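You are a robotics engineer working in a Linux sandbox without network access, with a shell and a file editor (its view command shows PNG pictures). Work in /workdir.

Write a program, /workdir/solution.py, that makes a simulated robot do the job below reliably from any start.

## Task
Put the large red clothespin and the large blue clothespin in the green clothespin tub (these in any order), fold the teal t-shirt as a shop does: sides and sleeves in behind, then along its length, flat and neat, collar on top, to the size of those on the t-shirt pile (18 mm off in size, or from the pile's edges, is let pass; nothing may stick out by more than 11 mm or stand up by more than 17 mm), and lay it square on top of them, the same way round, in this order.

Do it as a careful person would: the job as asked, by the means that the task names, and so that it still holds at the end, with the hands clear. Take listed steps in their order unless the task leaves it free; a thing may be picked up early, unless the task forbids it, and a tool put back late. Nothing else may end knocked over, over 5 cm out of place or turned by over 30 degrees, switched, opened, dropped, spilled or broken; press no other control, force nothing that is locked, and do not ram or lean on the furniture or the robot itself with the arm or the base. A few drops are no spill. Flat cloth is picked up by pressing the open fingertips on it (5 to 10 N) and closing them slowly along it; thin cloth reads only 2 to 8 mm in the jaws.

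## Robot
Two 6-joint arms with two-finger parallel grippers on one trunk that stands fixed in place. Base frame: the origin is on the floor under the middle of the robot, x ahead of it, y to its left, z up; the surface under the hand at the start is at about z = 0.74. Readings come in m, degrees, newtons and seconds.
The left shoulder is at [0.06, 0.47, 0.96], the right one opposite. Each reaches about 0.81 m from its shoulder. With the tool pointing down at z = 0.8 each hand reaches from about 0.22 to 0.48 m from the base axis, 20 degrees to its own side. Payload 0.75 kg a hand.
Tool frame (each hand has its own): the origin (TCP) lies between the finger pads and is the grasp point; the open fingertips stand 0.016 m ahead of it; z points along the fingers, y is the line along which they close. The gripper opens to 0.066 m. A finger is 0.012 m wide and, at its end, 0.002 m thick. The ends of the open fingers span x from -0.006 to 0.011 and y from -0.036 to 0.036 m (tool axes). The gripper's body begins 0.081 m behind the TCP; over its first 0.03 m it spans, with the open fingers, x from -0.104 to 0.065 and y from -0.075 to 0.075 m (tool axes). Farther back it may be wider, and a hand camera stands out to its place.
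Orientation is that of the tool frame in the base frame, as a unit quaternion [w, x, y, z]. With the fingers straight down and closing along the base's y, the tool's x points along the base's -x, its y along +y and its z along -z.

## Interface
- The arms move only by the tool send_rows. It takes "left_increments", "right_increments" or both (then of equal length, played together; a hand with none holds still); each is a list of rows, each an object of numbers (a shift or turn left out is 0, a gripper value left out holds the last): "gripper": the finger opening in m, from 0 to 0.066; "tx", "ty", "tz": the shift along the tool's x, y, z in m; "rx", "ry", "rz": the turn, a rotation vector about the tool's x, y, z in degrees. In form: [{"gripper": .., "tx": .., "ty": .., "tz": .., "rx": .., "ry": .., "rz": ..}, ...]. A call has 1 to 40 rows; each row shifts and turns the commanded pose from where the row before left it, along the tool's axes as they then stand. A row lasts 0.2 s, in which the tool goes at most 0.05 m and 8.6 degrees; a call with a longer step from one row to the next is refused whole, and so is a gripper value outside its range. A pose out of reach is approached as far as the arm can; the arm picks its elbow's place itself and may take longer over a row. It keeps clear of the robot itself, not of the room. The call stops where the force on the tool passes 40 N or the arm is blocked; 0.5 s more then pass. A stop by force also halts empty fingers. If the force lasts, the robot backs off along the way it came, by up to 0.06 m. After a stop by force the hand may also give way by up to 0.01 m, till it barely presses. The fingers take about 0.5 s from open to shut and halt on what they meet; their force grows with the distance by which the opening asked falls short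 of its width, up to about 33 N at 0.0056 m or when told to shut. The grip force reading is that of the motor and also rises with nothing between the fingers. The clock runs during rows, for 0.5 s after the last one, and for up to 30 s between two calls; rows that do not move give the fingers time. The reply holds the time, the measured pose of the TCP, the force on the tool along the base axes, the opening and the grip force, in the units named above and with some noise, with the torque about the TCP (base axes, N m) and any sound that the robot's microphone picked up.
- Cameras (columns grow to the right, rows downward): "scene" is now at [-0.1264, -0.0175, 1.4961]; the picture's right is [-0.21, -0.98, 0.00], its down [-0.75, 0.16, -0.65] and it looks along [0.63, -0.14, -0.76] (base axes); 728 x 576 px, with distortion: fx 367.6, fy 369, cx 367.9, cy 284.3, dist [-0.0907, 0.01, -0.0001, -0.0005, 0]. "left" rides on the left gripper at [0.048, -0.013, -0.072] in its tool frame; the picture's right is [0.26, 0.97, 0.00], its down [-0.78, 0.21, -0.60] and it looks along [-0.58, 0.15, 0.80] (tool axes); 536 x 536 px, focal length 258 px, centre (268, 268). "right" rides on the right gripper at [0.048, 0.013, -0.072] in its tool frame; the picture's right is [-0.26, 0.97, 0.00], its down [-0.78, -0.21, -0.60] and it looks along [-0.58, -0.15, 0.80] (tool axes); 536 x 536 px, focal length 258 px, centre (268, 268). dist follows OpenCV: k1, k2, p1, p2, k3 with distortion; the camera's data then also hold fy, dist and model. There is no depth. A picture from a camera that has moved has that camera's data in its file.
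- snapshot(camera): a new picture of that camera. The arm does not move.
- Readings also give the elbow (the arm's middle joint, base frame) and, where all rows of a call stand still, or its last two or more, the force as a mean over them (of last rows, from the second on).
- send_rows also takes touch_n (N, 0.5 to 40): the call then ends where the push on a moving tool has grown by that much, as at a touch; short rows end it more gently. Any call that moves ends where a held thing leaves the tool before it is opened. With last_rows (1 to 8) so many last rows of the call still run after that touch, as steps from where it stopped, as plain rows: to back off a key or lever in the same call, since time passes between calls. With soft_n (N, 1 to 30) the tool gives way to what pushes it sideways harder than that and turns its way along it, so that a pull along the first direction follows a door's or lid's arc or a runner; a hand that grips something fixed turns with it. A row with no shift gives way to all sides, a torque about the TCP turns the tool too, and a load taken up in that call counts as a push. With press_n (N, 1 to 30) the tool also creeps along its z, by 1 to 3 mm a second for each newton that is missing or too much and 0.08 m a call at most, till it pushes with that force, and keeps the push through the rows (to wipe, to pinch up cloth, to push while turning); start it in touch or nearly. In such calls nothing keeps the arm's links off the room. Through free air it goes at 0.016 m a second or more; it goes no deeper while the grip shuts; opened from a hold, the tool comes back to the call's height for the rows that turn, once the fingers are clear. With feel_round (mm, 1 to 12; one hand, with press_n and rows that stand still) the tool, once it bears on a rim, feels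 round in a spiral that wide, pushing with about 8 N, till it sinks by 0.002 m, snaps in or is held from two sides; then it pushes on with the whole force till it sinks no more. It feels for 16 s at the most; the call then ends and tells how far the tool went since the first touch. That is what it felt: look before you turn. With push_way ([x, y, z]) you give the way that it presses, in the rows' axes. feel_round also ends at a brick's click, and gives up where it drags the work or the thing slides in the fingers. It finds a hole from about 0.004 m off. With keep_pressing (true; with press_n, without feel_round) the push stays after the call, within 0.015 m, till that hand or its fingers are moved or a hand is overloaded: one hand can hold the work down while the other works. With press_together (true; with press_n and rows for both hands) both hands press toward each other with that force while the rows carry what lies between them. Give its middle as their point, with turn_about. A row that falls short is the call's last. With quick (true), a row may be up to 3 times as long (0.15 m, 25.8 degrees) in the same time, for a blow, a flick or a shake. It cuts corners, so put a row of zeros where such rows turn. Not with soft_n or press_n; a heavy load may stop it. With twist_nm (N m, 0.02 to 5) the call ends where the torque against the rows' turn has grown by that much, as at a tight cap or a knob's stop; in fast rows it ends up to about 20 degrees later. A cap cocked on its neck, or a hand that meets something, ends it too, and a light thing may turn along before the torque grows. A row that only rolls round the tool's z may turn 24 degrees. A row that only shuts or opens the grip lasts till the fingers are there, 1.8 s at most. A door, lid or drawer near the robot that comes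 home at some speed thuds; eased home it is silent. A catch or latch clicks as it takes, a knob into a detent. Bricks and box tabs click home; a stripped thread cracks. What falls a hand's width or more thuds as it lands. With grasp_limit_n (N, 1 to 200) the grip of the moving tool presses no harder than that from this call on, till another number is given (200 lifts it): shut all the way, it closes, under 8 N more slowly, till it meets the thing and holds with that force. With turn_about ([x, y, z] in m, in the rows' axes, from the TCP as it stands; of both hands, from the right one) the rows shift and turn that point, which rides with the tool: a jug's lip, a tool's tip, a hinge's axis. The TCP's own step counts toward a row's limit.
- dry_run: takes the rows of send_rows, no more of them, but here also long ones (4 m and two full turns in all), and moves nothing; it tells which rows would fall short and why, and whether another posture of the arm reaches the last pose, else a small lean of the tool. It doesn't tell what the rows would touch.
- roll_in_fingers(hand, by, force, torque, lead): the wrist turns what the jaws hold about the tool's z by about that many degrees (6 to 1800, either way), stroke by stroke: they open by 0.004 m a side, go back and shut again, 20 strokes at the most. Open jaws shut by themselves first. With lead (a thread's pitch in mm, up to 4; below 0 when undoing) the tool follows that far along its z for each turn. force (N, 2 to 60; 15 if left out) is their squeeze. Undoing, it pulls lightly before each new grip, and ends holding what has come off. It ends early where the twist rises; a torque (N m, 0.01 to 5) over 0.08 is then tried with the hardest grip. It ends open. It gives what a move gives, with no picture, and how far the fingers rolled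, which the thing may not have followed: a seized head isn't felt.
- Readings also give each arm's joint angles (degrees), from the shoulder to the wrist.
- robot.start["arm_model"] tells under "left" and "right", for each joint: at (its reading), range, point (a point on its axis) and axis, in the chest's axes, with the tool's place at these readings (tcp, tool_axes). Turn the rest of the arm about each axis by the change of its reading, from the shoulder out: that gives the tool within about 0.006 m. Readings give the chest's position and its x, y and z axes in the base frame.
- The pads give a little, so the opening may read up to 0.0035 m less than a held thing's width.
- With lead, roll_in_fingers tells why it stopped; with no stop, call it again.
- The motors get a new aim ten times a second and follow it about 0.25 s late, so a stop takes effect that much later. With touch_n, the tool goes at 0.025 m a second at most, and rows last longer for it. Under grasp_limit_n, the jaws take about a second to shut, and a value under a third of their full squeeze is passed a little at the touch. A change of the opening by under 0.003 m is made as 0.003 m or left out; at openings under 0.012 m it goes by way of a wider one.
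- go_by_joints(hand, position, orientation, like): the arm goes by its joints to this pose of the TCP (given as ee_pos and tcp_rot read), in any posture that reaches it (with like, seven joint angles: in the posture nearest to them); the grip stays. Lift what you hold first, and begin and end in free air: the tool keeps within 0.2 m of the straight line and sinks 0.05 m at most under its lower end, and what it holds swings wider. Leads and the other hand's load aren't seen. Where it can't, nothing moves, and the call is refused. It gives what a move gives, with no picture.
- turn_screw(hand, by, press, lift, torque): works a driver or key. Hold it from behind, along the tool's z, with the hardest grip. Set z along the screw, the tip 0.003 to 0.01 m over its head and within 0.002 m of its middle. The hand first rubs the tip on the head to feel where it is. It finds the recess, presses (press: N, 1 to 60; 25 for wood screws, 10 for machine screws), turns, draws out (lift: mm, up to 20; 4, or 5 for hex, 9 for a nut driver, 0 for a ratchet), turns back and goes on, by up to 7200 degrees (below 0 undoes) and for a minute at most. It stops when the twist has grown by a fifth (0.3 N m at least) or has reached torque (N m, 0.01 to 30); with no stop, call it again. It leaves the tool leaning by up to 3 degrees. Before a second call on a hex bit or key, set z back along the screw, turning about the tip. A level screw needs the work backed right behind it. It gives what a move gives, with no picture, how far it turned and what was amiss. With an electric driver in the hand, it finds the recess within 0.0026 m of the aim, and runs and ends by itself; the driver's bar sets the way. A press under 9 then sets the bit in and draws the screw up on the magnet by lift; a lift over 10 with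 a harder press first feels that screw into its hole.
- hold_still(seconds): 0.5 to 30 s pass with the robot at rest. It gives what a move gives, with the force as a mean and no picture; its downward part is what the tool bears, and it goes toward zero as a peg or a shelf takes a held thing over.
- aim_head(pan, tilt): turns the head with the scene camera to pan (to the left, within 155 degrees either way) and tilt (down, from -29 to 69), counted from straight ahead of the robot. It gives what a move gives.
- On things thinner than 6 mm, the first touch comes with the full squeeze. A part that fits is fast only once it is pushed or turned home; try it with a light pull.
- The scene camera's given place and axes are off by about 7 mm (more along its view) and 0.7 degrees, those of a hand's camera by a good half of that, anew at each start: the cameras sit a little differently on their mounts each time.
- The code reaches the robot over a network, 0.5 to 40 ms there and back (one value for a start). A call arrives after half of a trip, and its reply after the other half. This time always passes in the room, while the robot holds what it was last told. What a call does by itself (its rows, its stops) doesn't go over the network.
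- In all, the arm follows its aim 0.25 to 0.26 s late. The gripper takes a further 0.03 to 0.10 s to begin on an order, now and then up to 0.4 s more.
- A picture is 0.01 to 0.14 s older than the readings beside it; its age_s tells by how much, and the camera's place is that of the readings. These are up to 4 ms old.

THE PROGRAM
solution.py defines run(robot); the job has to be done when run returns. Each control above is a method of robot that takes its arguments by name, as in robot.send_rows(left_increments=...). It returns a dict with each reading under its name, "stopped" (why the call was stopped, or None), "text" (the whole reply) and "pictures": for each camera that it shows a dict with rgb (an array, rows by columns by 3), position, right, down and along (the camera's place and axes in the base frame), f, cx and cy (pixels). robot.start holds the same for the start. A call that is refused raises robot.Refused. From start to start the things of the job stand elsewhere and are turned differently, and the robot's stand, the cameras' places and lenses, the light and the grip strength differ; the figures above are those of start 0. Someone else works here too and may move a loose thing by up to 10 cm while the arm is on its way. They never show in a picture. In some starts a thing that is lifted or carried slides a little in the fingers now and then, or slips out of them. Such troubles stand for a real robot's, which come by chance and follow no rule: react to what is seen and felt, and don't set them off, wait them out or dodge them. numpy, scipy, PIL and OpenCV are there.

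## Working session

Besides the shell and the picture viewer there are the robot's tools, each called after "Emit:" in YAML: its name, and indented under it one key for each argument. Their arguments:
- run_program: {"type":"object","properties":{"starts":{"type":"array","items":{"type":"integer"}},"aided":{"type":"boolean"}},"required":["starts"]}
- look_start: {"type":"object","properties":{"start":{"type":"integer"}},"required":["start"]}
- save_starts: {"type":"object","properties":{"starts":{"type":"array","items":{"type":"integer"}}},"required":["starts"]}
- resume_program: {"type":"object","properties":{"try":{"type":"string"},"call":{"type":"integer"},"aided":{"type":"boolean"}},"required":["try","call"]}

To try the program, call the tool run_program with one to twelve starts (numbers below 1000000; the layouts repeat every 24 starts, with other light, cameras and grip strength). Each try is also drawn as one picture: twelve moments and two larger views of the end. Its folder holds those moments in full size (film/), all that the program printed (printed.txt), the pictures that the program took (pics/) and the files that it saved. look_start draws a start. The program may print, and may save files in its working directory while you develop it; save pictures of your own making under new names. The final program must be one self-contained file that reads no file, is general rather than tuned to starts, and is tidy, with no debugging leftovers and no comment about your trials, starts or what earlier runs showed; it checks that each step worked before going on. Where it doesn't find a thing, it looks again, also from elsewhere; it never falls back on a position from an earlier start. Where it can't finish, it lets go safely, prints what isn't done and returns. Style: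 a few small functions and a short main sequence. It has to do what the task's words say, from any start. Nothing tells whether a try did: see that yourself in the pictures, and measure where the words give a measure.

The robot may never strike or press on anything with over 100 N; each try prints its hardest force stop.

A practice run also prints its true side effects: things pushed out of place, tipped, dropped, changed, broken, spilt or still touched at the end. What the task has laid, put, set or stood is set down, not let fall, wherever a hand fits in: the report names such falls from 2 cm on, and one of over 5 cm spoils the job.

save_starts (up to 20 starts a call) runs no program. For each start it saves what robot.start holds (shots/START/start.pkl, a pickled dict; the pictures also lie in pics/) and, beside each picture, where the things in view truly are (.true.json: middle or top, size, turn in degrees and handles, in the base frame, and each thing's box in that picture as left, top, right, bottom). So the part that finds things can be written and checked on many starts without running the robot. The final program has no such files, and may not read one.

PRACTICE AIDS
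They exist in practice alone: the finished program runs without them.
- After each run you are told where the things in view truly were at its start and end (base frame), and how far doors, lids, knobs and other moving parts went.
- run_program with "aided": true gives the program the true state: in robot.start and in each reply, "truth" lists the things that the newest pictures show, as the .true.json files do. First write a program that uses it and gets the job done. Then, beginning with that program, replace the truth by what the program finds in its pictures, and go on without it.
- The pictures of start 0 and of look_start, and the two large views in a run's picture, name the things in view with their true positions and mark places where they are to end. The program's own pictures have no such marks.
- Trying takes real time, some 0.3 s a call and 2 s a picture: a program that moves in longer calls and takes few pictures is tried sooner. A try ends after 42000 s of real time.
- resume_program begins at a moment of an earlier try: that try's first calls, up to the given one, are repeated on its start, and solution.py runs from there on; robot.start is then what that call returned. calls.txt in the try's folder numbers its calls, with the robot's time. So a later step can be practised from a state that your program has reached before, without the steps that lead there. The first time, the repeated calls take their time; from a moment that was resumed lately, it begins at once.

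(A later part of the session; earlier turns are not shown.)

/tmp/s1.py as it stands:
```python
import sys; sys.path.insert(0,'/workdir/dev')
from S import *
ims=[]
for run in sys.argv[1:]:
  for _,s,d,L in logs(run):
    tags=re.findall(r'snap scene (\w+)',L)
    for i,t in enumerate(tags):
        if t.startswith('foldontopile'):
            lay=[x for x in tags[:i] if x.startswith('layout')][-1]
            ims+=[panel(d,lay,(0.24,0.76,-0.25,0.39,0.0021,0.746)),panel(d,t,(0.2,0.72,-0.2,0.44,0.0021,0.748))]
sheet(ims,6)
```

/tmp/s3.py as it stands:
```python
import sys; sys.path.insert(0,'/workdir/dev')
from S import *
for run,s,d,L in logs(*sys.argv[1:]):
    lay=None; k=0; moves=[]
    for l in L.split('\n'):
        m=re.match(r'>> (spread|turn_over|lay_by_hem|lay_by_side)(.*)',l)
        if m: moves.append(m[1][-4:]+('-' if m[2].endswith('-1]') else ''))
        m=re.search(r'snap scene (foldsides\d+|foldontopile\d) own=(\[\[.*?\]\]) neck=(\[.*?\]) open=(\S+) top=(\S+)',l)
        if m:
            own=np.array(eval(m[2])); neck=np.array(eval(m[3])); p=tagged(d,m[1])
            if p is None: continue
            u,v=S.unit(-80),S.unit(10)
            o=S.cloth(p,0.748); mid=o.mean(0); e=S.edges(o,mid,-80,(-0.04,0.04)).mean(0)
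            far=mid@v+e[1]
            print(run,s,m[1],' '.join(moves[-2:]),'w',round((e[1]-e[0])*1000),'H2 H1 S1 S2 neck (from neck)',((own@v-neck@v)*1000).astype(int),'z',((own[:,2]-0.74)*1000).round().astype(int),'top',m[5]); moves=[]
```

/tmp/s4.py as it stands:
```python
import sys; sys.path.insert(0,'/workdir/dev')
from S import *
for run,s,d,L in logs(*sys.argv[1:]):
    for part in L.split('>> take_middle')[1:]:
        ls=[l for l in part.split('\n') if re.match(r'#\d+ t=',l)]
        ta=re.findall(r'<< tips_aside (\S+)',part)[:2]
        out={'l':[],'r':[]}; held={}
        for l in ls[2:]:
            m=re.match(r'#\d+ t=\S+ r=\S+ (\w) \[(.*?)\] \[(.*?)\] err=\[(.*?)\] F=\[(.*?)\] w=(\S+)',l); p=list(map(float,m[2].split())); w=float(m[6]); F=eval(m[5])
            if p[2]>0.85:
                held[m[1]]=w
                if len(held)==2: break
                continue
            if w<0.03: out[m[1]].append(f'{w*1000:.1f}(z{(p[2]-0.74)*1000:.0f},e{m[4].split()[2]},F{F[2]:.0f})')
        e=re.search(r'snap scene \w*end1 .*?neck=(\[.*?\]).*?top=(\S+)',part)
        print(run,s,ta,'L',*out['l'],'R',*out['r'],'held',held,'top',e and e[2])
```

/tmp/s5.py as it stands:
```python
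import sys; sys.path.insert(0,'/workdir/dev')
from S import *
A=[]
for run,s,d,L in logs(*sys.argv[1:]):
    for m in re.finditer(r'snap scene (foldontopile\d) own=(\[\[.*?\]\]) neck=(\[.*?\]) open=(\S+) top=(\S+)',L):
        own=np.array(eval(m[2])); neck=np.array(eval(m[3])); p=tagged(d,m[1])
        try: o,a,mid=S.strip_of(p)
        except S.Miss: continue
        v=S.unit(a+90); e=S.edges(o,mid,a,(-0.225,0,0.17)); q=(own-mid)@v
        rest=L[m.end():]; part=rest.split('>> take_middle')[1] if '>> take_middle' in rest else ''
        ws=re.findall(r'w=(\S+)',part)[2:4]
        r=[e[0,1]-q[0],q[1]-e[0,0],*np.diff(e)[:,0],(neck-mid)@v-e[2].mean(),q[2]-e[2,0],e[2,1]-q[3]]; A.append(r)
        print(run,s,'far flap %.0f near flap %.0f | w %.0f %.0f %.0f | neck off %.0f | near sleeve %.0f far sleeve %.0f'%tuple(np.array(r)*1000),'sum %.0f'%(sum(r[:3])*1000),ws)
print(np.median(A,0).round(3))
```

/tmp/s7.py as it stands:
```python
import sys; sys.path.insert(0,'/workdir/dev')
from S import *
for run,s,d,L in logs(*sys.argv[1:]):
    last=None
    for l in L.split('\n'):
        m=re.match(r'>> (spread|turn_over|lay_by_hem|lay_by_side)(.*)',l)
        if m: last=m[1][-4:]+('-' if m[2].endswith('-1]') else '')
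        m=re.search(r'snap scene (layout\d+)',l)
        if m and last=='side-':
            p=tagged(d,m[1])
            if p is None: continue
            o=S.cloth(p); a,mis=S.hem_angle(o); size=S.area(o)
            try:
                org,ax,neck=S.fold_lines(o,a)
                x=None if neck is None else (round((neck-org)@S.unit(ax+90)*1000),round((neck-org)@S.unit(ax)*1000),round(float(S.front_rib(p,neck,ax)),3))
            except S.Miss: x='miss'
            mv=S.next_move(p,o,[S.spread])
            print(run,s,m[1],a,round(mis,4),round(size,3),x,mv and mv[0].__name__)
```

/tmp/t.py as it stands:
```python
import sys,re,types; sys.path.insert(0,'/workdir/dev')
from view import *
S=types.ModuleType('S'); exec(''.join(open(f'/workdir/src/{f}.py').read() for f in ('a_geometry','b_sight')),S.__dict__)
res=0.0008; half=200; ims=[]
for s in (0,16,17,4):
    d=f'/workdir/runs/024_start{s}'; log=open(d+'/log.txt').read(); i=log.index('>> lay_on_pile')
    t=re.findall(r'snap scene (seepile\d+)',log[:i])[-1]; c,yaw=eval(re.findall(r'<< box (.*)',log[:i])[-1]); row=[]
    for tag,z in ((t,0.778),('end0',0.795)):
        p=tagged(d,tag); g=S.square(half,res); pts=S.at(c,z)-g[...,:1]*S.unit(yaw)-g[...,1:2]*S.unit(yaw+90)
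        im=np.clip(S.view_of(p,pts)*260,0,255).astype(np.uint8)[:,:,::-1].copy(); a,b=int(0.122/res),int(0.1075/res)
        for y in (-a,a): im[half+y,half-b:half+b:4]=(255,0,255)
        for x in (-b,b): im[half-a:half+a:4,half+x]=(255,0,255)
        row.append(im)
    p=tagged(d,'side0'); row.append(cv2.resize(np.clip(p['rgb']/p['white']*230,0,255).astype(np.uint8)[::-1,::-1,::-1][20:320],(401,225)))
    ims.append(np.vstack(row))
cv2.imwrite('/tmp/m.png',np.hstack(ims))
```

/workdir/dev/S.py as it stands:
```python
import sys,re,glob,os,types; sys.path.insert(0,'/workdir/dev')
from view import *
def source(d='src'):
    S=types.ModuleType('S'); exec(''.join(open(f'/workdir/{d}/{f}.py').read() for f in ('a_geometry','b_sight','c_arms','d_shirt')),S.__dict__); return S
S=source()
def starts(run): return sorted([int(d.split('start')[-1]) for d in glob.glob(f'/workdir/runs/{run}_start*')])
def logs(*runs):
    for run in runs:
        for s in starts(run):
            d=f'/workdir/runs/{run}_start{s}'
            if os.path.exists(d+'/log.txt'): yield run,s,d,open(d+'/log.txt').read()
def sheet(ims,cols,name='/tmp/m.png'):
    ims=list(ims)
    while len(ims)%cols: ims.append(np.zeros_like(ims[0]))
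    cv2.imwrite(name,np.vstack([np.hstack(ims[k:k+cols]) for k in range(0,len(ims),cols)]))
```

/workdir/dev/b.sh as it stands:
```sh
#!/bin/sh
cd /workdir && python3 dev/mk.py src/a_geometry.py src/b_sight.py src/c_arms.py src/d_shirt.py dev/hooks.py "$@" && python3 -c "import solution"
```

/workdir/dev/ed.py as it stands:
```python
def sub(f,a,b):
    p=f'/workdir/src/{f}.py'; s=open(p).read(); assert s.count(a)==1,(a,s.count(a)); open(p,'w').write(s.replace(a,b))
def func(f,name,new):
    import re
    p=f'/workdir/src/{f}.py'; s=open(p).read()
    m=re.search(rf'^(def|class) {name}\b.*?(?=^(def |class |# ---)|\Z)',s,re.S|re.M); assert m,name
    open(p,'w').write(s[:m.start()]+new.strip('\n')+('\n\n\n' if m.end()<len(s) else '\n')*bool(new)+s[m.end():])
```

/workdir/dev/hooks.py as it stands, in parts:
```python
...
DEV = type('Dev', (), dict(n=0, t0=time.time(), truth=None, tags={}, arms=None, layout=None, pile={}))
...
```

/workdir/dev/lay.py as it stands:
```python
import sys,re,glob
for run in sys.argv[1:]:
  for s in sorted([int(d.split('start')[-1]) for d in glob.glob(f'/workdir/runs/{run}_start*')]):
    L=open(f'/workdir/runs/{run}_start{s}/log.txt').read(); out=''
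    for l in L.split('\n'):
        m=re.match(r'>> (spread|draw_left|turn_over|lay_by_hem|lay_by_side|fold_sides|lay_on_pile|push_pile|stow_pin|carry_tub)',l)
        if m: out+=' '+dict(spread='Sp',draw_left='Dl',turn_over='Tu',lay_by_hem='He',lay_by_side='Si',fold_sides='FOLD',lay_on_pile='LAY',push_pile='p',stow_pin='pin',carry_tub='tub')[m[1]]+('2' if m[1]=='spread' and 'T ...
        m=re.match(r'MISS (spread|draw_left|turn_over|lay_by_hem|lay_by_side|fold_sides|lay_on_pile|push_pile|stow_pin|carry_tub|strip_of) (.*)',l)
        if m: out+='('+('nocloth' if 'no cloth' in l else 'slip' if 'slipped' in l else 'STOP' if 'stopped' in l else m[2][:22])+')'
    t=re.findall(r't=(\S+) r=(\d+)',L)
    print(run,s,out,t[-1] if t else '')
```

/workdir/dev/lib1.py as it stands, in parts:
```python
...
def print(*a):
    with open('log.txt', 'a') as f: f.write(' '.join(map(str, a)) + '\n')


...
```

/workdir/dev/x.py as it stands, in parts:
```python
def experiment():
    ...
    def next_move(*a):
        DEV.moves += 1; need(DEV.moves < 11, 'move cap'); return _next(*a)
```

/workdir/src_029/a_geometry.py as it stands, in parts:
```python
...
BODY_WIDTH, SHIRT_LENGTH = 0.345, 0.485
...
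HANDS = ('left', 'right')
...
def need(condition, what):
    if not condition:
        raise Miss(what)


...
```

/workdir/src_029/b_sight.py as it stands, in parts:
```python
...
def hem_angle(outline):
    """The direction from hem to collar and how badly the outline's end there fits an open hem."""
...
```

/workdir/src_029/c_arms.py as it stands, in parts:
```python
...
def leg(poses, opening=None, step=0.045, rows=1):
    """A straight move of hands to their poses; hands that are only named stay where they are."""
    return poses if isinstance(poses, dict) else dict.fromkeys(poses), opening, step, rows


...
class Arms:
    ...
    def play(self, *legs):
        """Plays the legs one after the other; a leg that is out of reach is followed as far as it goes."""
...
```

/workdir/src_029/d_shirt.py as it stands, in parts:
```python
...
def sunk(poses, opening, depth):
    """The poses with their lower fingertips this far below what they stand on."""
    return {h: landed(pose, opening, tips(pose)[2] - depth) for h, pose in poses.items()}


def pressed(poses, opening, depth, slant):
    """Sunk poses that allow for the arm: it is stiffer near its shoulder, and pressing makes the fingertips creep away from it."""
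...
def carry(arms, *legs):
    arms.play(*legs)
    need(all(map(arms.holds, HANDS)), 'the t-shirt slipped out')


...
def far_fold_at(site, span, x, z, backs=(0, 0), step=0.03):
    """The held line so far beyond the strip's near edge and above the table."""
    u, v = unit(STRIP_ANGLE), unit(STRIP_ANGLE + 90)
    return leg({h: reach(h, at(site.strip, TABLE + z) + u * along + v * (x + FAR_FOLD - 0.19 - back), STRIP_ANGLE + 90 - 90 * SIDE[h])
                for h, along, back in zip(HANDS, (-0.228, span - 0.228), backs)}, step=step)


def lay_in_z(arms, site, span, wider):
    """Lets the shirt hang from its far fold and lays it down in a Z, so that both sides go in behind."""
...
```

```bash
cd /workdir && cat > /tmp/e1.py <<'E'
import sys; sys.path.insert(0,'/workdir/dev')
from ed import sub, func
func('d_shirt','lay_in_z','''def lay_in_z(arms, site, span, wider):
    """Lets the shirt hang from its far fold, drags the near side straight and lays the rest back over it, so that both sides go in behind."""
    def hold(x, z, step, more=wider, backs=(0, 0.018)):
        return far_fold_at(site, span, x + more, z + more, backs, step)

    carry(arms, far_fold_at(site, span, 0.15, 0.2, step=0.04), hold(0.245, 0.41, 0.04, 0), leg(HANDS, rows=2),
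          hold(0.21, 0.37, 0.027, 0), hold(0.055, 0.205, 0.028, 0), hold(-0.05, 0.208, 0.027), hold(-0.035, 0.168, 0.027),
          hold(0.074, 0.116, 0.022, backs=(0, 0)), hold(0.13, 0.066, 0.022, backs=(0, 0)),
          far_fold_at(site, span, 0.19 + 2 * wider, 0.028, step=0.022))
''')
sub('d_shirt','np.clip(0.8 * lack, -0.015, 0.015)','np.clip(0.6 * lack, -0.01, 0.01)')
sub('d_shirt','np.clip((left - right) / 2, -0.018, 0.018) - 0.002','np.clip(0.7 * (left - right), -0.02, 0.02) - 0.003')
sub('d_shirt','BITE, 0.0056, 0.65)','BITE, 0.005, 0.65)')
sub('d_shirt','arms.play(leg(sunk(poses, 0, 0), 0.03, rows=2), leg(sunk(poses, opening, -0.03), opening))','arms.play(leg(pressed(poses, opening, depth - 0.003, slant), opening, rows=4), leg(sunk(poses, opening, -0.03)))')
sub('d_shirt','(length / 2 + 0.006)','(length / 2 + 0.005)')
sub('b_sight','> SHIRT_LENGTH - 0.03]','> SHIRT_LENGTH - 0.045]')
E
python3 /tmp/e1.py; python3 /tmp/s7.py 025 026 027 028 029 | grep -v ' None$\|spread\|turn_over'; python3 /tmp/s7.py 029 | grep ' 6 \| 45 '; cat dev/t.py | head -70
```

```text
025 7 layout3 -84 0.0061 0.157 (2, 467, 0.032) lay_by_side
026 1 layout15 -87 0.0055 0.173 (-14, 486, 0.013) lay_by_side
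026 5 layout13 -90 0.0023 0.163 (9, 479, 0.017) lay_by_side
026 10 layout3 -183 0.0036 0.171 (-2, 486, 0.105) lay_by_side
026 15 layout12 -81 0.0031 0.163 (-4, 485, 0.024) lay_by_side
026 17 layout8 -84 0.0029 0.146 None lay_by_side
026 17 layout17 -87 0.0034 0.16 (12, 476, 0.02) lay_by_side
026 17 layout24 -90 0.0037 0.158 None lay_by_side
027 20 layout7 -87 0.005 0.167 (9, 485, 0.018) lay_by_side
027 21 layout3 -84 0.0033 0.149 None lay_by_side
028 0 layout7 -93 0.0033 0.153 (-21, 476, 0.014) lay_by_side
028 1 layout7 -87 0.0053 0.162 (-5, 478, 0.015) lay_by_side
028 3 layout11 -87 0.003 0.156 (-4, 473, 0.01) lay_by_side
028 4 layout11 -87 0.0041 0.153 (10, 456, 0.043) lay_by_side
028 6 layout3 -180 0.0022 0.169 (-3, 465, 0.08) lay_by_side
028 7 layout8 -90 0.0028 0.154 (3, 479, 0.01) lay_by_side
028 10 layout9 -90 0.003 0.166 (-7, 485, 0.011) lay_by_side
028 17 layout9 -87 0.0033 0.161 (7, 474, 0.011) lay_by_side
028 23 layout8 -90 0.0033 0.155 (2, 467, 0.005) lay_by_side
029 45 layout3 -87 0.0084 0.157 (8, 452, 0.046) lay_by_side
029 6 layout3 -84 0.006 0.156 (-25, 456, 0.091) None
029 45 layout3 -87 0.0084 0.157 (8, 452, 0.046) lay_by_side
"""Dry run of the shirt stages with made-up pictures: python3 dev/t.py [layout ...]"""
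import sys,glob,os; sys.path[:0]=['/workdir','/workdir/dev']
from fake import *
from view import tagged
import solution as S, cv2
os.makedirs('/tmp/dry',exist_ok=True); os.chdir('/tmp/dry'); open('log.txt','w').close()
S.offset=lambda *a: np.zeros(3)
real=lambda t,s=0: tagged(f'/workdir/runs/020_start{s}',t)
base=real('flat')
def synth(poly,pile=None,Y=0):
    p=dict(base); im=np.zeros_like(p['rgb']); im[:]=p['white'].astype(np.uint8)
    if pile is not None:
        q=np.array([pile+S.unit(Y)[:2]*a*0.114+S.unit(Y+90)[:2]*b*0.104 for a,b in ((1,1),(1,-1),(-1,-1),(-1,1))])
        cv2.fillPoly(im,[(S.project(p,np.c_[q,np.full(4,0.78)])*16).astype(np.int32)],(225,115,50),shift=4)
    uv=S.project(p,np.c_[poly,np.full(len(poly),0.745)]); cv2.fillPoly(im,[(uv*16).astype(np.int32)],(70,150,150),shift=4)
    p['rgb']=im; return p
half=[(0,0.172),(0.26,0.172),(0.255,0.2),(0.36,0.25),(0.415,0.165),(0.447,0.1075),(0.48,0.055),(0.466,0.02)]
sh=np.array(half+[(u,-v) for u,v in half[::-1]])
def place(uv,o,a): return np.array(o)+uv[:,:1]*S.unit(a)[:2]+uv[:,1:]*S.unit(a+90)[:2]
X=float(os.environ.get('X',0.405))
def script():
    strip=lambda: place(np.c_[sh[:,0]-0.238,sh[:,1].clip(-0.095,0.095)],[X,0.14],S.STRIP_ANGLE)
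    pk=np.c_[np.maximum(sh[:,0],0.238)-0.36,np.clip(sh[:,1],-0.1075,0.1075)]
    return dict(layout=[real('heap'),real('lay1'),real('flat'),real('R')]*2, pulloff=[synth(place(pk,[0.415,-0.2],14))], taketrailing=[synth(np.array([[0.38,0.38],[0.33,0.1],[0.36,-0.02],[0.42,0.0],[0.5,-0.02],[0.5,0.1]]))]*2+[synth(np.array([[0.38,-0.38],[0.33,-0.1],[0.36,0.02],[0.42,0.0],[0.5,0.02],[0.5,-0.1]]))], spread=[synth(np.array([[0.38,0.38],[0.33,0.1],[0.36,-0.02],[0.42,0.0],[0.5,-0.02],[0.5,0.1]]))],
      foldontopile=[synth(strip())]*2, seepile=[synth(strip(),[0.48,-0.52],0)]*2+[synth(strip(),[0.45,-0.35],18),synth(strip(),[max(0.415,X-0.045),-0.205],14)]+[synth(strip(),[max(0.415,X-0.045),-0.205],14),synth(strip(),[0.45,-0.35],18)]+[synth(strip(),[0.48,-0.52],0)]*2+[synth(strip(),[0.45,-0.35],18),synth(strip(),[max(0.415,X-0.045),-0.205],14)]+[synth(place(pk,[0.48,-0.52],0))]*3, foldsides=[synth(strip())]*49, leavefold=[synth(place(pk,[0.415,-0.2],14))]*9, drapeevenly=[synth(place(pk,[max(0.415,X-0.045)+0.015,-0.2],14))]*9, packet=[synth(place(pk,[0.415,-0.2],14))]*49, checkedges=[synth(place(pk,[0.415,-0.2],14))]*9, init=[real('start')])
class F(Fake):
    def snapshot(s,camera):
        f=sys._getframe(1)
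        while f.f_code.co_name in ('call','look','_new_look','wrapped','<genexpr>'): f=f.f_back
        q=s.pics.get(f.f_code.co_name.replace('_',''),[]) if camera=='scene' else []
        return {'pictures':{camera:q.pop(0) if q else base}}
    def send_rows(s,**k):
        k0=k; n=max(len(v) for v in k.values())
        for i in range(n):
            r=Fake.send_rows(s,**{a:v[i:i+1] for a,v in k.items()}); r['t']=round(r['t']-0.5*(i<n-1),1)
            P=[]
            for h in S.HANDS:
                R=Rot.from_quat(np.roll(r[h+'_tcp_rot'],-1)); P.append(r[h+'_ee_pos']+R.apply(BODY))
            d=S.cKDTree(P[0]).query(P[1])[0].min()
            if d<0.02: print('CLOSE',round(d,3),r['t'],np.round(r['left_ee_pos'],3))
        for h in S.HANDS:
            if r[h+'_grip_width']==0.004: r[h+'_grip_width']=0.007
        return r
BODY=np.array([[x,y,z] for x in np.linspace(-0.104,0.065,18) for y in np.linspace(-0.075,0.075,7) for z in (-0.081,-0.111) if abs(y)<0.03 or abs(x)<0.035])
S.stow_pin=S.carry_tub=lambda *a: None
S.find=lambda *a: (None,(np.zeros(3),0))
for N in [int(a) for a in sys.argv[1:]] or [0]:
    R=F(N,{}); 
    if hasattr(S,'experiment'):
        S.DEV.layout=N; S.experiment(); del S.experiment
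    R.pics=script(); R.start['pictures']['scene']=base; S.run(R); print(N,R.r['t'])
```

```bash
cd /workdir && cp dev/x.py dev/x029.py && python3 - <<'E'
s=open('/workdir/dev/x.py').read()
s=s.replace("""        DEV.moves += 1; need(DEV.moves < 11, 'move cap'); return _next(*a)""","""        DEV.moves += 1; need(DEV.moves < 9, 'move cap'); m = _next(*a)
        if m is None and DEV.moves == 4 and DEV.layout in (0, 6): return lay_by_side, hem_angle(a[1])[0], 1
        return m""")
open('/workdir/dev/x.py','w').write(s)
E
sh dev/b.sh dev/x.py; python3 dev/t.py 0 | tail -20; X=0.465 python3 dev/t.py 21 | tail; cat > /tmp/z.py <<'E'
import sys; sys.path.insert(0,'/workdir/dev')
from S import *
for X in (0.405,0.465):
  site=type('s',(),dict(strip=np.array([X,0.14,0])))
  for x,z in ((0.205,0.413),(0.245,0.41),(0.21,0.37),(0.055,0.205),(-0.05,0.208)):
    print(X,x,{h:np.round(p,2).tolist() for h,p in S.far_fold_at(site,0.455,x,z,(0,0.018))[0].items()})
E
python3 /tmp/z.py
```

```text
WRIST left [0.38 0.38 0.77] [0. 4. 8.] t 108.2
WRIST left [0.38  0.38  0.772] [0. 5. 8.] t 108.9
WRIST left [0.38  0.38  0.773] [0. 5. 8.] t 109.1
0 336.7
21 268.3
0.405 0.205 {'left': [0.47, 0.38, 1.15, -80.0, 0.0, 0.0], 'right': [0.53, -0.07, 1.15, 100.0, 33.48, 28.55]}
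0.405 0.245 {'left': [0.51, 0.39, 1.15, -80.0, 4.92, -0.88], 'right': [0.57, -0.06, 1.15, 100.0, 40.59, 32.5]}
0.405 0.21 {'left': [0.47, 0.38, 1.11, -80.0, 0.0, 0.0], 'right': [0.54, -0.07, 1.11, 100.0, 29.01, 24.54]}
0.405 0.055 {'left': [0.32, 0.36, 0.94, -80.0, 0.0, 0.0], 'right': [0.38, -0.09, 0.94, 100.0, 0.0, 0.0]}
0.405 -0.05 {'left': [0.22, 0.34, 0.95, -80.0, 0.0, 0.0], 'right': [0.28, -0.11, 0.95, 100.0, 0.0, 0.0]}
0.465 0.205 {'left': [0.53, 0.38, 1.15, -80.0, 10.82, -2.0], 'right': [0.59, -0.07, 1.15, 100.0, 44.66, 33.78]}
0.465 0.245 {'left': [0.57, 0.39, 1.15, -80.0, 19.76, -3.11], 'right': [0.63, -0.06, 1.15, 100.0, 53.65, 38.44]}
0.465 0.21 {'left': [0.53, 0.38, 1.11, -80.0, 2.95, -0.54], 'right': [0.6, -0.07, 1.11, 100.0, 39.98, 30.03]}
0.465 0.055 {'left': [0.38, 0.36, 0.94, -80.0, 0.0, 0.0], 'right': [0.44, -0.09, 0.94, 100.0, 0.0, 0.0]}
0.465 -0.05 {'left': [0.28, 0.34, 0.95, -80.0, 0.0, 0.0], 'right': [0.34, -0.11, 0.95, 100.0, 0.0, 0.0]}
```

```bash
cd /workdir && cp -r src src_030
```

```text
(no output)
```

Emit:
run_program:
  starts: [44,20,45,46,22,35,6,7,0,4,13,17]
  aided: true

```text
start 44: the program ran to its end; ended at 337 s after 155 calls; force stops 0; side effects: none; picture: runs/030_start44/film.png
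truly, at the start (base frame, m): large red clothespin middle [0.285, 0.12, 0.748], turned -59.0 degrees; peg tub top [0.571, 0.119, 0.744], turned -115.0 degrees; large blue clothespin middle [0.381, 0.124, 0.748], turned -80.0 degrees; teal t-shirt middle [0.467, -0.245, 0.768], its own corners (two of the hem, then the upper outer ends) [[0.464, -0.288, 0.743], [0.406, -0.266, 0.741], [0.504, -0.108, 0.741], [0.499, -0.327, 0.745]], the middle of its top edge [0.517, -0.301, 0.742], 22% lying open; green clothespin tub middle [0.571, 0.119, 0.76], turned -115.0 degrees
truly, at the end (base frame, m): large red clothespin middle [0.564, 0.13, 0.752], turned -116.0 degrees; peg tub top [0.574, 0.12, 0.744], turned -117.0 degrees; large blue clothespin middle [0.594, 0.114, 0.752], turned -118.0 degrees; teal t-shirt middle [0.42, -0.576, 0.792], its own corners (two of the hem, then the upper outer ends) [[0.55, -0.611, 0.791], [0.483, -0.698, 0.786], [0.481, -0.647, 0.788], [0.441, -0.623, 0.793]], the middle of its top edge [0.532, -0.604, 0.798], 30% lying open; folded orange t-shirt middle [0.428, -0.567, 0.771], turned -120.0 degrees; folded yellow t-shirt middle [0.441, -0.563, 0.75], turned -120.0 degrees; red shop towel middle [0.623, 0.677, 0.758], its own corners [[0.579, 0.685, 0.741], [0.543, 0.618, 0.755], [0.661, 0.528, 0.742], [0.64, 0.804, 0.741]], 33% lying open

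start 20: the program ran to its end; ended at 322 s after 147 calls; force stops 0; side effects: none; picture: runs/030_start20/film.png
truly, at the start (base frame, m): large red clothespin middle [0.285, 0.12, 0.748], turned -59.0 degrees; peg tub top [0.571, 0.119, 0.744], turned -115.0 degrees; large blue clothespin middle [0.381, 0.124, 0.748], turned -80.0 degrees; teal t-shirt middle [0.467, -0.245, 0.768], its own corners (two of the hem, then the upper outer ends) [[0.464, -0.289, 0.743], [0.406, -0.266, 0.741], [0.504, -0.108, 0.741], [0.499, -0.327, 0.745]], the middle of its top edge [0.517, -0.301, 0.742], 22% lying open; green clothespin tub middle [0.571, 0.119, 0.76], turned -115.0 degrees
truly, at the end (base frame, m): large red clothespin middle [0.562, 0.128, 0.752], turned -115.0 degrees; peg tub top [0.572, 0.119, 0.744], turned -117.0 degrees; large blue clothespin middle [0.593, 0.114, 0.752], turned -115.0 degrees; teal t-shirt middle [0.438, -0.588, 0.79], its own corners (two of the hem, then the upper outer ends) [[0.583, -0.574, 0.79], [0.512, -0.707, 0.753], [0.491, -0.717, 0.779], [0.46, -0.631, 0.79]], the middle of its top edge [0.543, -0.61, 0.804], 31% lying open; folded orange t-shirt middle [0.443, -0.575, 0.771], turned -119.0 degrees; folded yellow t-shirt middle [0.453, -0.574, 0.75], turned -120.0 degrees; red shop towel middle [0.623, 0.676, 0.758], its own corners [[0.579, 0.685, 0.741], [0.543, 0.618, 0.755], [0.661, 0.527, 0.742], [0.641, 0.803, 0.741]], 33% lying open

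start 45: the program ran to its end; ended at 389 s after 171 calls; force stops 0; side effects: none; picture: runs/030_start45/film.png
truly, at the start (base frame, m): large red clothespin middle [0.396, 0.128, 0.748], turned 42.0 degrees; peg tub top [0.639, 0.137, 0.744], turned -83.0 degrees; large blue clothespin middle [0.454, 0.252, 0.748], turned -148.0 degrees; teal t-shirt middle [0.518, -0.208, 0.768], its own corners (two of the hem, then the upper outer ends) [[0.531, -0.25, 0.743], [0.468, -0.25, 0.741], [0.503, -0.067, 0.741], [0.577, -0.273, 0.745]], the middle of its top edge [0.585, -0.242, 0.742], 22% lying open; green clothespin tub middle [0.639, 0.137, 0.76], turned -83.0 degrees
truly, at the end (base frame, m): large red clothespin middle [0.61, 0.135, 0.752], turned 88.0 degrees; peg tub top [0.634, 0.132, 0.744], turned -92.0 degrees; large blue clothespin middle [0.638, 0.114, 0.752], turned 92.0 degrees; teal t-shirt middle [0.618, -0.516, 0.79], its own corners (two of the hem, then the upper outer ends) [[0.743, -0.465, 0.793], [0.717, -0.637, 0.743], [0.688, -0.615, 0.788], [0.655, -0.543, 0.788]], the middle of its top edge [0.728, -0.489, 0.793], 31% lying open; folded orange t-shirt middle [0.617, -0.515, 0.771], turned -97.0 degrees; folded yellow t-shirt middle [0.624, -0.514, 0.75], turned -97.0 degrees

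start 46: the program ran to its end; ended at 326 s after 146 calls; force stops 0; side effects: none; picture: runs/030_start46/film.png
truly, at the start (base frame, m): large red clothespin middle [0.352, 0.091, 0.748], turned 68.0 degrees; peg tub top [0.577, 0.123, 0.744], turned -116.0 degrees; large blue clothespin middle [0.413, 0.048, 0.748], turned -93.0 degrees; teal t-shirt middle [0.437, -0.235, 0.768], its own corners (two of the hem, then the upper outer ends) [[0.447, -0.277, 0.743], [0.385, -0.274, 0.741], [0.432, -0.093, 0.741], [0.492, -0.304, 0.745]], the middle of its top edge [0.502, -0.273, 0.742], 22% lying open; green clothespin tub middle [0.577, 0.123, 0.76], turned -116.0 degrees
truly, at the end (base frame, m): large red clothespin middle [0.566, 0.121, 0.752], turned 71.0 degrees; peg tub top [0.578, 0.114, 0.744], turned -115.0 degrees; large blue clothespin middle [0.586, 0.113, 0.752], turned -118.0 degrees; teal t-shirt middle [0.429, -0.642, 0.792], its own corners (two of the hem, then the upper outer ends) [[0.56, -0.591, 0.785], [0.535, -0.696, 0.787], [0.51, -0.633, 0.789], [0.471, -0.681, 0.795]], the middle of its top edge [0.543, -0.626, 0.785], 28% lying open; folded orange t-shirt middle [0.438, -0.647, 0.771], turned -92.0 degrees; folded yellow t-shirt middle [0.447, -0.649, 0.75], turned -93.0 degrees; red shop towel middle [0.673, 0.626, 0.758], its own corners [[0.629, 0.635, 0.741], [0.593, 0.568, 0.755], [0.711, 0.477, 0.742], [0.691, 0.753, 0.741]], 33% lying open

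start 22: the program ran to its end; ended at 325 s after 142 calls; force stops 0; side effects: none; picture: runs/030_start22/film.png
truly, at the start (base frame, m): large red clothespin middle [0.352, 0.091, 0.748], turned 68.0 degrees; peg tub top [0.577, 0.123, 0.744], turned -116.0 degrees; large blue clothespin middle [0.413, 0.048, 0.748], turned -93.0 degrees; teal t-shirt middle [0.437, -0.235, 0.768], its own corners (two of the hem, then the upper outer ends) [[0.447, -0.277, 0.743], [0.385, -0.273, 0.741], [0.432, -0.093, 0.741], [0.492, -0.304, 0.745]], the middle of its top edge [0.502, -0.273, 0.742], 22% lying open; green clothespin tub middle [0.577, 0.123, 0.76], turned -116.0 degrees
truly, at the end (base frame, m): large red clothespin middle [0.559, 0.138, 0.752], turned 65.0 degrees; peg tub top [0.574, 0.126, 0.744], turned -113.0 degrees; large blue clothespin middle [0.595, 0.109, 0.752], turned -125.0 degrees; teal t-shirt middle [0.434, -0.631, 0.792], its own corners (two of the hem, then the upper outer ends) [[0.551, -0.568, 0.794], [0.546, -0.706, 0.789], [0.509, -0.641, 0.787], [0.496, -0.646, 0.793]], the middle of its top edge [0.543, -0.629, 0.786], 29% lying open; folded orange t-shirt middle [0.441, -0.635, 0.771], turned -90.0 degrees; folded yellow t-shirt middle [0.452, -0.634, 0.75], turned -91.0 degrees; red shop towel middle [0.673, 0.627, 0.758], its own corners [[0.629, 0.635, 0.741], [0.593, 0.568, 0.755], [0.711, 0.478, 0.742], [0.69, 0.754, 0.741]], 33% lying open

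start 35: the program ran to its end; ended at 318 s after 140 calls; force stops 0; side effects: none; picture: runs/030_start35/film.png
truly, at the start (base frame, m): large red clothespin middle [0.256, 0.036, 0.748], turned -63.0 degrees; peg tub top [0.522, 0.044, 0.744], turned -114.0 degrees; large blue clothespin middle [0.375, 0.152, 0.748], turned -128.0 degrees; teal t-shirt middle [0.32, -0.222, 0.768], its own corners (two of the hem, then the upper outer ends) [[0.329, -0.264, 0.743], [0.267, -0.259, 0.741], [0.318, -0.08, 0.741], [0.373, -0.292, 0.745]], the middle of its top edge [0.384, -0.262, 0.742], 22% lying open; green clothespin tub middle [0.522, 0.044, 0.76], turned -114.0 degrees
truly, at the end (base frame, m): large red clothespin middle [0.518, 0.049, 0.752], turned -115.0 degrees; peg tub top [0.526, 0.039, 0.744], turned -117.0 degrees; large blue clothespin middle [0.547, 0.028, 0.752], turned -115.0 degrees; teal t-shirt middle [0.429, -0.622, 0.792], its own corners (two of the hem, then the upper outer ends) [[0.546, -0.566, 0.791], [0.555, -0.679, 0.793], [0.483, -0.591, 0.787], [0.487, -0.644, 0.798]], the middle of its top edge [0.532, -0.602, 0.792], 29% lying open; folded orange t-shirt middle [0.436, -0.618, 0.771], turned -86.0 degrees; folded yellow t-shirt middle [0.449, -0.612, 0.75], turned -85.0 degrees; red shop towel middle [0.573, 0.627, 0.758], its own corners [[0.529, 0.635, 0.741], [0.493, 0.568, 0.755], [0.611, 0.478, 0.742], [0.59, 0.754, 0.741]], 33% lying open

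start 6: the program ran to its end; ended at 369 s after 169 calls; force stops 0; side effects: none; picture: runs/030_start6/film.png
truly, at the start (base frame, m): large red clothespin middle [0.328, 0.131, 0.748], turned -88.0 degrees; peg tub top [0.586, 0.096, 0.744], turned -123.0 degrees; large blue clothespin middle [0.397, 0.208, 0.748], turned 88.0 degrees; teal t-shirt middle [0.536, -0.2, 0.768], its own corners (two of the hem, then the upper outer ends) [[0.551, -0.24, 0.743], [0.489, -0.244, 0.741], [0.513, -0.059, 0.741], [0.599, -0.261, 0.745]], the middle of its top edge [0.605, -0.229, 0.742], 22% lying open; green clothespin tub middle [0.586, 0.096, 0.76], turned -123.0 degrees
truly, at the end (base frame, m): large red clothespin middle [0.572, 0.112, 0.752], turned -125.0 degrees; peg tub top [0.59, 0.103, 0.744], turned -122.0 degrees; large blue clothespin middle [0.607, 0.093, 0.752], turned 57.0 degrees; teal t-shirt middle [0.505, -0.597, 0.793], its own corners (two of the hem, then the upper outer ends) [[0.609, -0.55, 0.785], [0.611, -0.569, 0.79], [0.542, -0.582, 0.79], [0.554, -0.619, 0.795]], the middle of its top edge [0.635, -0.553, 0.793], 29% lying open; folded orange t-shirt middle [0.521, -0.584, 0.771], turned -72.0 degrees; folded yellow t-shirt middle [0.53, -0.577, 0.75], turned -73.0 degrees

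start 7: the program ran to its end; ended at 329 s after 150 calls; force stops 0; side effects: none; picture: runs/030_start7/film.png
truly, at the start (base frame, m): large red clothespin middle [0.332, 0.145, 0.748], turned -72.0 degrees; peg tub top [0.534, 0.153, 0.744], turned -73.0 degrees; large blue clothespin middle [0.422, 0.123, 0.748], turned -74.0 degrees; teal t-shirt middle [0.521, -0.183, 0.768], its own corners (two of the hem, then the upper outer ends) [[0.517, -0.226, 0.743], [0.46, -0.202, 0.741], [0.564, -0.047, 0.741], [0.551, -0.266, 0.745]], the middle of its top edge [0.57, -0.241, 0.742], 22% lying open; green clothespin tub middle [0.534, 0.153, 0.76], turned -73.0 degrees
truly, at the end (base frame, m): large red clothespin middle [0.523, 0.142, 0.752], turned -75.0 degrees; peg tub top [0.536, 0.147, 0.744], turned -76.0 degrees; large blue clothespin middle [0.552, 0.151, 0.752], turned -75.0 degrees; teal t-shirt middle [0.559, -0.582, 0.791], its own corners (two of the hem, then the upper outer ends) [[0.679, -0.479, 0.77], [0.696, -0.618, 0.797], [0.634, -0.587, 0.796], [0.603, -0.597, 0.798]], the middle of its top edge [0.658, -0.555, 0.788], 29% lying open; folded orange t-shirt middle [0.559, -0.579, 0.771], turned -80.0 degrees; folded yellow t-shirt middle [0.568, -0.572, 0.75], turned -81.0 degrees

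start 0: the program ran to its end; ended at 271 s after 141 calls; force stops 0; side effects: none; picture: runs/030_start0/film.png
truly, at the start (base frame, m): large red clothespin middle [0.292, 0.067, 0.748], turned 167.0 degrees; peg tub top [0.553, 0.215, 0.744], turned -64.0 degrees; large blue clothespin middle [0.448, 0.064, 0.748], turned -96.0 degrees; teal t-shirt middle [0.483, -0.173, 0.768], its own corners (two of the hem, then the upper outer ends) [[0.485, -0.216, 0.743], [0.425, -0.2, 0.741], [0.506, -0.033, 0.741], [0.524, -0.251, 0.745]], the middle of its top edge [0.539, -0.223, 0.742], 22% lying open
truly, at the end (base frame, m): large red clothespin middle [0.521, 0.204, 0.752], turned 107.0 degrees; peg tub top [0.549, 0.214, 0.744], turned -69.0 degrees; large blue clothespin middle [0.553, 0.215, 0.752], turned -73.0 degrees; teal t-shirt middle [0.43, -0.001, 0.745], its own corners (two of the hem, then the upper outer ends) [[0.465, 0.253, 0.748], [0.289, 0.194, 0.764], [0.311, -0.186, 0.754], [0.711, -0.023, 0.744]], the middle of its top edge [0.497, -0.205, 0.742], 83% lying open; folded orange t-shirt middle [0.491, -0.525, 0.771], turned -92.0 degrees; folded yellow t-shirt middle [0.5, -0.524, 0.75], turned -95.0 degrees; red shop towel middle [0.623, 0.676, 0.758], its own corners [[0.579, 0.685, 0.741], [0.543, 0.618, 0.755], [0.661, 0.527, 0.742], [0.641, 0.803, 0.741]], 33% lying open; green clothespin tub middle [0.549, 0.214, 0.76], turned -69.0 degrees
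Not done: the t-shirt (move cap)

start 4: the program ran to its end; ended at 324 s after 146 calls; force stops 0; side effects: none; picture: runs/030_start4/film.png
truly, at the start (base frame, m): large red clothespin middle [0.302, 0.197, 0.748], turned -70.0 degrees; peg tub top [0.554, 0.218, 0.744], turned -124.0 degrees; large blue clothespin middle [0.381, 0.116, 0.748], turned -107.0 degrees; teal t-shirt middle [0.47, -0.106, 0.768], its own corners (two of the hem, then the upper outer ends) [[0.484, -0.146, 0.743], [0.422, -0.149, 0.741], [0.45, 0.035, 0.741], [0.532, -0.168, 0.745]], the middle of its top edge [0.538, -0.137, 0.742], 22% lying open; green clothespin tub middle [0.554, 0.218, 0.76], turned -124.0 degrees
truly, at the end (base frame, m): large red clothespin middle [0.582, 0.181, 0.752], turned 57.0 degrees; peg tub top [0.557, 0.203, 0.744], turned -130.0 degrees; large blue clothespin middle [0.542, 0.213, 0.752], turned 50.0 degrees; teal t-shirt middle [0.426, -0.492, 0.794], its own corners (two of the hem, then the upper outer ends) [[0.55, -0.414, 0.786], [0.536, -0.532, 0.789], [0.51, -0.509, 0.794], [0.47, -0.506, 0.794]], the middle of its top edge [0.521, -0.464, 0.792], 27% lying open; folded orange t-shirt middle [0.431, -0.502, 0.771], turned -87.0 degrees; folded yellow t-shirt middle [0.444, -0.498, 0.75], turned -87.0 degrees; red shop towel middle [0.623, 0.726, 0.758], its own corners [[0.579, 0.735, 0.741], [0.543, 0.668, 0.755], [0.661, 0.577, 0.742], [0.641, 0.853, 0.741]], 33% lying open; green clothespin tub middle [0.557, 0.203, 0.76], turned -130.0 degrees

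start 13: the program ran to its end; ended at 279 s after 130 calls; force stops 0; side effects: none; picture: runs/030_start13/film.png
truly, at the start (base frame, m): large red clothespin middle [0.28, 0.212, 0.748], turned 21.0 degrees; peg tub top [0.545, 0.276, 0.744], turned -82.0 degrees; large blue clothespin middle [0.433, 0.366, 0.748], turned -117.0 degrees; teal t-shirt middle [0.456, -0.052, 0.768], its own corners (two of the hem, then the upper outer ends) [[0.463, -0.095, 0.743], [0.402, -0.086, 0.741], [0.463, 0.09, 0.741], [0.506, -0.125, 0.745]], the middle of its top edge [0.518, -0.095, 0.742], 22% lying open; green clothespin tub middle [0.545, 0.276, 0.76], turned -82.0 degrees; folded orange t-shirt middle [0.413, -0.352, 0.771], turned -119.0 degrees; folded yellow t-shirt middle [0.423, -0.349, 0.75], turned -122.0 degrees
truly, at the end (base frame, m): large red clothespin middle [0.534, 0.284, 0.752], turned -76.0 degrees; peg tub top [0.55, 0.281, 0.744], turned -76.0 degrees; large blue clothespin middle [0.567, 0.285, 0.752], turned 111.0 degrees; teal t-shirt middle [0.391, -0.339, 0.793], its own corners (two of the hem, then the upper outer ends) [[0.529, -0.36, 0.794], [0.463, -0.441, 0.792], [0.44, -0.408, 0.801], [0.439, -0.364, 0.798]], the middle of its top edge [0.49, -0.392, 0.789], 29% lying open; folded orange t-shirt middle [0.394, -0.337, 0.771], turned -126.0 degrees; folded yellow t-shirt middle [0.404, -0.338, 0.75], turned -126.0 degrees; green clothespin tub middle [0.55, 0.281, 0.76], turned -76.0 degrees

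start 17: the program ran to its end; ended at 308 s after 137 calls; force stops 0; side effects: none; picture: runs/030_start17/film.png
truly, at the start (base frame, m): large red clothespin middle [0.462, 0.135, 0.748], turned -122.0 degrees; peg tub top [0.576, 0.312, 0.744], turned -96.0 degrees; large blue clothespin middle [0.405, 0.284, 0.748], turned -122.0 degrees; teal t-shirt middle [0.501, -0.026, 0.768], its own corners (two of the hem, then the upper outer ends) [[0.498, -0.07, 0.743], [0.44, -0.048, 0.741], [0.538, 0.111, 0.741], [0.533, -0.109, 0.745]], the middle of its top edge [0.551, -0.082, 0.742], 22% lying open; green clothespin tub middle [0.576, 0.312, 0.76], turned -96.0 degrees
truly, at the end (base frame, m): large red clothespin middle [0.562, 0.315, 0.752], turned -102.0 degrees; peg tub top [0.581, 0.311, 0.744], turned -101.0 degrees; large blue clothespin middle [0.593, 0.314, 0.752], turned 76.0 degrees; teal t-shirt middle [0.435, -0.53, 0.793], its own corners (two of the hem, then the upper outer ends) [[0.576, -0.492, 0.773], [0.551, -0.562, 0.801], [0.493, -0.528, 0.792], [0.468, -0.562, 0.8]], the middle of its top edge [0.54, -0.539, 0.799], 29% lying open; folded orange t-shirt middle [0.434, -0.532, 0.771], turned -96.0 degrees; folded yellow t-shirt middle [0.443, -0.538, 0.75], turned -97.0 degrees; green clothespin tub middle [0.581, 0.311, 0.76], turned -101.0 degrees
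```

```bash
cd /workdir; python3 dev/lay.py 030 | cut -c1-160; python3 /tmp/s3.py 030; python3 /tmp/s5.py 030;  python3 /tmp/s4.py 030; python3 /tmp/s9.py 030; COLS=4 RES=0.00075 python3 dev/pk.py 030 all end1; cp /tmp/m.png /tmp/m1.png; python3 /tmp/s1.py 030
```

```text
030 0  pin pin tub Sp He Si- Si Si Si Sp Tu tub ('271.5', '3996')
030 4  pin pin tub Sp He Si- FOLD p p LAY p p tub ('324.2', '4922')
030 6  pin pin tub Sp He Si- Si Si FOLD p p LAY p p tub ('369.2', '5540')
030 7  pin pin tub Sp He Si- FOLD p p p LAY p p p tub ('329.4', '4137')
030 13  pin pin tub Sp He Si- FOLD p LAY p tub ('279.4', '3506')
030 17  pin pin tub Sp He Si- FOLD p p LAY p p tub ('307.6', '4116')
030 20  pin pin tub Sp He Si- FOLD p p LAY p p tub ('322.2', '4144')
030 22  pin pin tub Sp He Si- FOLD p p LAY p p p tub ('325.0', '4599')
030 35  pin pin tub Sp He Si- FOLD p p LAY p p tub ('318.4', '4534')
030 44  pin pin tub Sp He Si- FOLD p p LAY p p tub ('336.6', '5173')
030 45  pin pin tub Sp He Si- Si Si FOLD p p p LAY p p tub ('388.9', '5581')
030 46  pin pin tub Sp He Si- FOLD p p p LAY p p p tub ('326.4', '4402')
030 4 foldsides0 _hem side- w 191 H2 H1 S1 S2 neck (from neck) [ 33 -20  45 -77] z [2 2 3 8] top 0.77
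030 4 foldsides1  w 190 H2 H1 S1 S2 neck (from neck) [ 31 -21  44 -88] z [ 2  2  3 10] top 0.772
030 4 foldsides2  w 197 H2 H1 S1 S2 neck (from neck) [ 32 -40  32 -89] z [2 2 4 5] top 0.771
030 4 foldontopile0  w 197 H2 H1 S1 S2 neck (from neck) [ 28 -41  33 -88] z [2 1 3 5] top 0.762
030 6 foldsides0 side side w 197 H2 H1 S1 S2 neck (from neck) [ -5   1  23 -67] z [ 3  1  1 24] top 0.781
030 6 foldontopile0  w 194 H2 H1 S1 S2 neck (from neck) [ -2   5  29 -62] z [ 2  1  1 22] top 0.78
030 7 foldsides0 _hem side- w 200 H2 H1 S1 S2 neck (from neck) [  6 -44  26 -88] z [3 1 1 5] top 0.775
030 7 foldontopile0  w 199 H2 H1 S1 S2 neck (from neck) [  6 -42  29 -87] z [2 1 1 5] top 0.761
030 13 foldsides0 _hem side- w 195 H2 H1 S1 S2 neck (from neck) [ 40 -10  44 -74] z [3 2 1 7] top 0.772
030 13 foldontopile0  w 195 H2 H1 S1 S2 neck (from neck) [ 39  -9  45 -73] z [2 2 1 7] top 0.77
030 17 foldsides0 _hem side- w 199 H2 H1 S1 S2 neck (from neck) [ 48 -27  52 -65] z [2 1 1 7] top 0.768
030 17 foldontopile0  w 198 H2 H1 S1 S2 neck (from neck) [ 49 -25  54 -63] z [2 1 1 7] top 0.769
030 20 foldsides0 _hem side- w 206 H2 H1 S1 S2 neck (from neck) [ 39 -34  38 -64] z [ 4  1  1 10] top 0.77
030 20 foldsides1  w 195 H2 H1 S1 S2 neck (from neck) [ 39 -18  62 -71] z [2 1 1 6] top 0.771
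030 20 foldontopile0  w 193 H2 H1 S1 S2 neck (from neck) [ 36 -20  61 -72] z [2 1 1 7] top 0.76
030 22 foldsides0 _hem side- w 195 H2 H1 S1 S2 neck (from neck) [ 21 -43  56 -70] z [2 2 1 8] top 0.769
030 22 foldontopile0  w 193 H2 H1 S1 S2 neck (from neck) [ 20 -43  56 -70] z [2 2 1 7] top 0.765
030 35 foldsides0 _hem side- w 205 H2 H1 S1 S2 neck (from neck) [ 47 -40  44 -53] z [2 2 1 5] top 0.772
030 35 foldsides1  w 194 H2 H1 S1 S2 neck (from neck) [ 52 -15  67 -54] z [ 2  2  1 14] top 0.77
030 35 foldontopile0  w 193 H2 H1 S1 S2 neck (from neck) [ 53 -13  68 -54] z [ 2  2  1 13] top 0.77
030 44 foldsides0 _hem side- w 194 H2 H1 S1 S2 neck (from neck) [ 20 -20  44 -82] z [2 2 1 7] top 0.767
030 44 foldontopile0  w 190 H2 H1 S1 S2 neck (from neck) [ 22 -17  47 -80] z [2 2 1 7] top 0.761
030 45 foldsides0 side side w 189 H2 H1 S1 S2 neck (from neck) [ 28 -24  48 -70] z [2 2 1 7] top 0.764
030 45 foldsides1  w 194 H2 H1 S1 S2 neck (from neck) [ 30 -28  43 -73] z [ 2  2  1 10] top 0.763
030 45 foldontopile0  w 197 H2 H1 S1 S2 neck (from neck) [ 26 -28  44 -72] z [ 2  2  1 10] top 0.762
030 46 foldsides0 _hem side- w 193 H2 H1 S1 S2 neck (from neck) [ 21 -22  55 -83] z [2 2 1 6] top 0.765
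030 46 foldontopile0  w 191 H2 H1 S1 S2 neck (from neck) [ 22 -19  57 -83] z [2 2 1 6] top 0.761
030 4 far flap 59 near flap 75 | w 205 197 191 | neck off 10 | near sleeve 140 far sleeve 173 sum 339 ['0.0078', '0.0035']
030 6 far flap 91 near flap 81 | w 164 197 189 | neck off -0 | near sleeve 122 far sleeve 159 sum 336 ['0.0049', '0.0076']
030 7 far flap 68 near flap 78 | w 195 201 200 | neck off 11 | near sleeve 143 far sleeve 175 sum 341 ['0.0065', '0.0076']
030 13 far flap 68 near flap 75 | w 192 195 188 | neck off 6 | near sleeve 140 far sleeve 166 sum 335 ['0.0076', '0.0025']
030 17 far flap 44 near flap 79 | w 199 198 199 | neck off 1 | near sleeve 157 far sleeve 161 sum 323 ['0.0077', '0.005']
030 20 far flap 60 near flap 76 | w 193 194 197 | neck off 2 | near sleeve 162 far sleeve 169 sum 329 ['0.0062', '0.007']
030 22 far flap 72 near flap 61 | w 196 193 199 | neck off 1 | near sleeve 158 far sleeve 168 sum 329 ['0.0081', '0.0039']
030 35 far flap 57 near flap 78 | w 201 194 190 | neck off -4 | near sleeve 159 far sleeve 155 sum 336 ['0.0081', '0.0059']
030 44 far flap 63 near flap 84 | w 187 191 190 | neck off 5 | near sleeve 148 far sleeve 170 sum 334 ['0.0061', '0.0044']
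030 45 far flap 63 near flap 71 | w 189 197 188 | neck off 0 | near sleeve 141 far sleeve 165 sum 323 ['0.006', '0.0']
030 46 far flap 63 near flap 86 | w 191 191 186 | neck off 11 | near sleeve 160 far sleeve 166 sum 341 ['0.0062', '0.0035']
[0.063 0.078 0.193 0.195 0.19  0.002 0.148 0.166]
030 4 ['0.017', '-0.014'] L 7.8(z25,e24,F16) R 3.5(z16,e10,F4) 6.9(z16,e16,F7) held {'l': 0.007, 'r': 0.0064} top 0.816
030 6 ['-0.007', '0.006'] L 4.9(z20,e17,F13) 4.6(z20,e23,F16) 4.6(z20,e30,F21) R 7.6(z27,e18,F8) held {'l': 0.0034, 'r': 0.0068} top 0.821
030 7 ['-0.004', '0.004'] L 6.5(z20,e13,F10) R 7.6(z21,e15,F10) held {'l': 0.0059, 'r': 0.0035} top 0.812
030 13 ['0.006', '-0.013'] L 7.6(z24,e16,F14) R 2.5(z22,e18,F9) 6.3(z23,e24,F11) held {'l': 0.0065, 'r': 0.0038} top 0.813
030 17 ['-0.007', '0.012'] L 7.7(z20,e16,F14) R 5.0(z21,e16,F8) held {'l': 0.0062, 'r': 0.004} top 0.815
030 20 ['0.006', '-0.006'] L 6.2(z23,e20,F14) R 7.0(z20,e11,F7) held {'l': 0.0051, 'r': 0.0027} top 0.811
030 22 ['0.012', '-0.015'] L 8.1(z21,e22,F15) R 3.9(z18,e12,F5) 5.9(z18,e18,F9) held {'l': 0.0042, 'r': 0.005} top 0.812
030 35 ['0.01', '-0.007'] L 8.1(z31,e24,F18) R 5.9(z18,e10,F6) held {'l': 0.007, 'r': 0.0052} top 0.811
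030 44 ['0.007', '-0.007'] L 6.1(z23,e17,F14) R 4.4(z19,e11,F7) 5.1(z20,e18,F9) held {'l': 0.0051, 'r': 0.0042} top 0.812
030 45 ['0.007', '-0.001'] L 6.0(z23,e19,F12) R 0.0(z21,e14,F10) 3.7(z21,e20,F11) 4.1(z21,e27,F13) held {'l': 0.0058, 'r': 0.0037} top 0.815
030 46 ['0.01', '-0.012'] L 6.2(z22,e21,F16) R 3.5(z19,e11,F8) 6.2(z19,e18,F10) held {'l': 0.0057, 'r': 0.0048} top 0.81
030 4 ta 31 hemV 11 collarV 21 | H2u 129 H1u 109 necku 96 | strip du -29 scissor -10 0.816
030 6 ta -13 hemV -2 collarV -8 | H2u 94 H1u 90 necku 118 | strip du -26 scissor 6 0.821
030 7 ta -8 hemV 3 collarV -4 | H2u 139 H1u 131 necku 104 | strip du -23 scissor 8 0.812
030 13 ta 19 hemV 6 collarV 7 | H2u 126 H1u 119 necku 113 | strip du -17 scissor -1 0.813
030 17 ta -19 hemV 3 collarV 6 | H2u 138 H1u 118 necku 106 | strip du -12 scissor -3 0.815
030 20 ta 12 hemV -9 collarV 21 | H2u 124 H1u 124 necku 105 | strip du -10 scissor -31 0.811
030 22 ta 27 hemV -1 collarV 2 | H2u 111 H1u 106 necku 103 | strip du -2 scissor -2 0.812
030 35 ta 17 hemV -22 collarV 14 | H2u 121 H1u 122 necku 104 | strip du -13 scissor -36 0.811
030 44 ta 14 hemV -35 collarV 22 | H2u 131 H1u 114 necku 113 | strip du -16 scissor -57 0.812
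030 45 ta 8 hemV -23 collarV 43 | H2u 124 H1u 121 necku 112 | strip du 0 scissor -67 0.815
030 46 ta 22 hemV -5 collarV 13 | H2u 124 H1u 103 necku 107 | strip du -21 scissor -17 0.81
[ 14.  -2.  13. 124. 118. 106. -16.] [ -0.39469167 -15.22866789] 24.178488579088626
```

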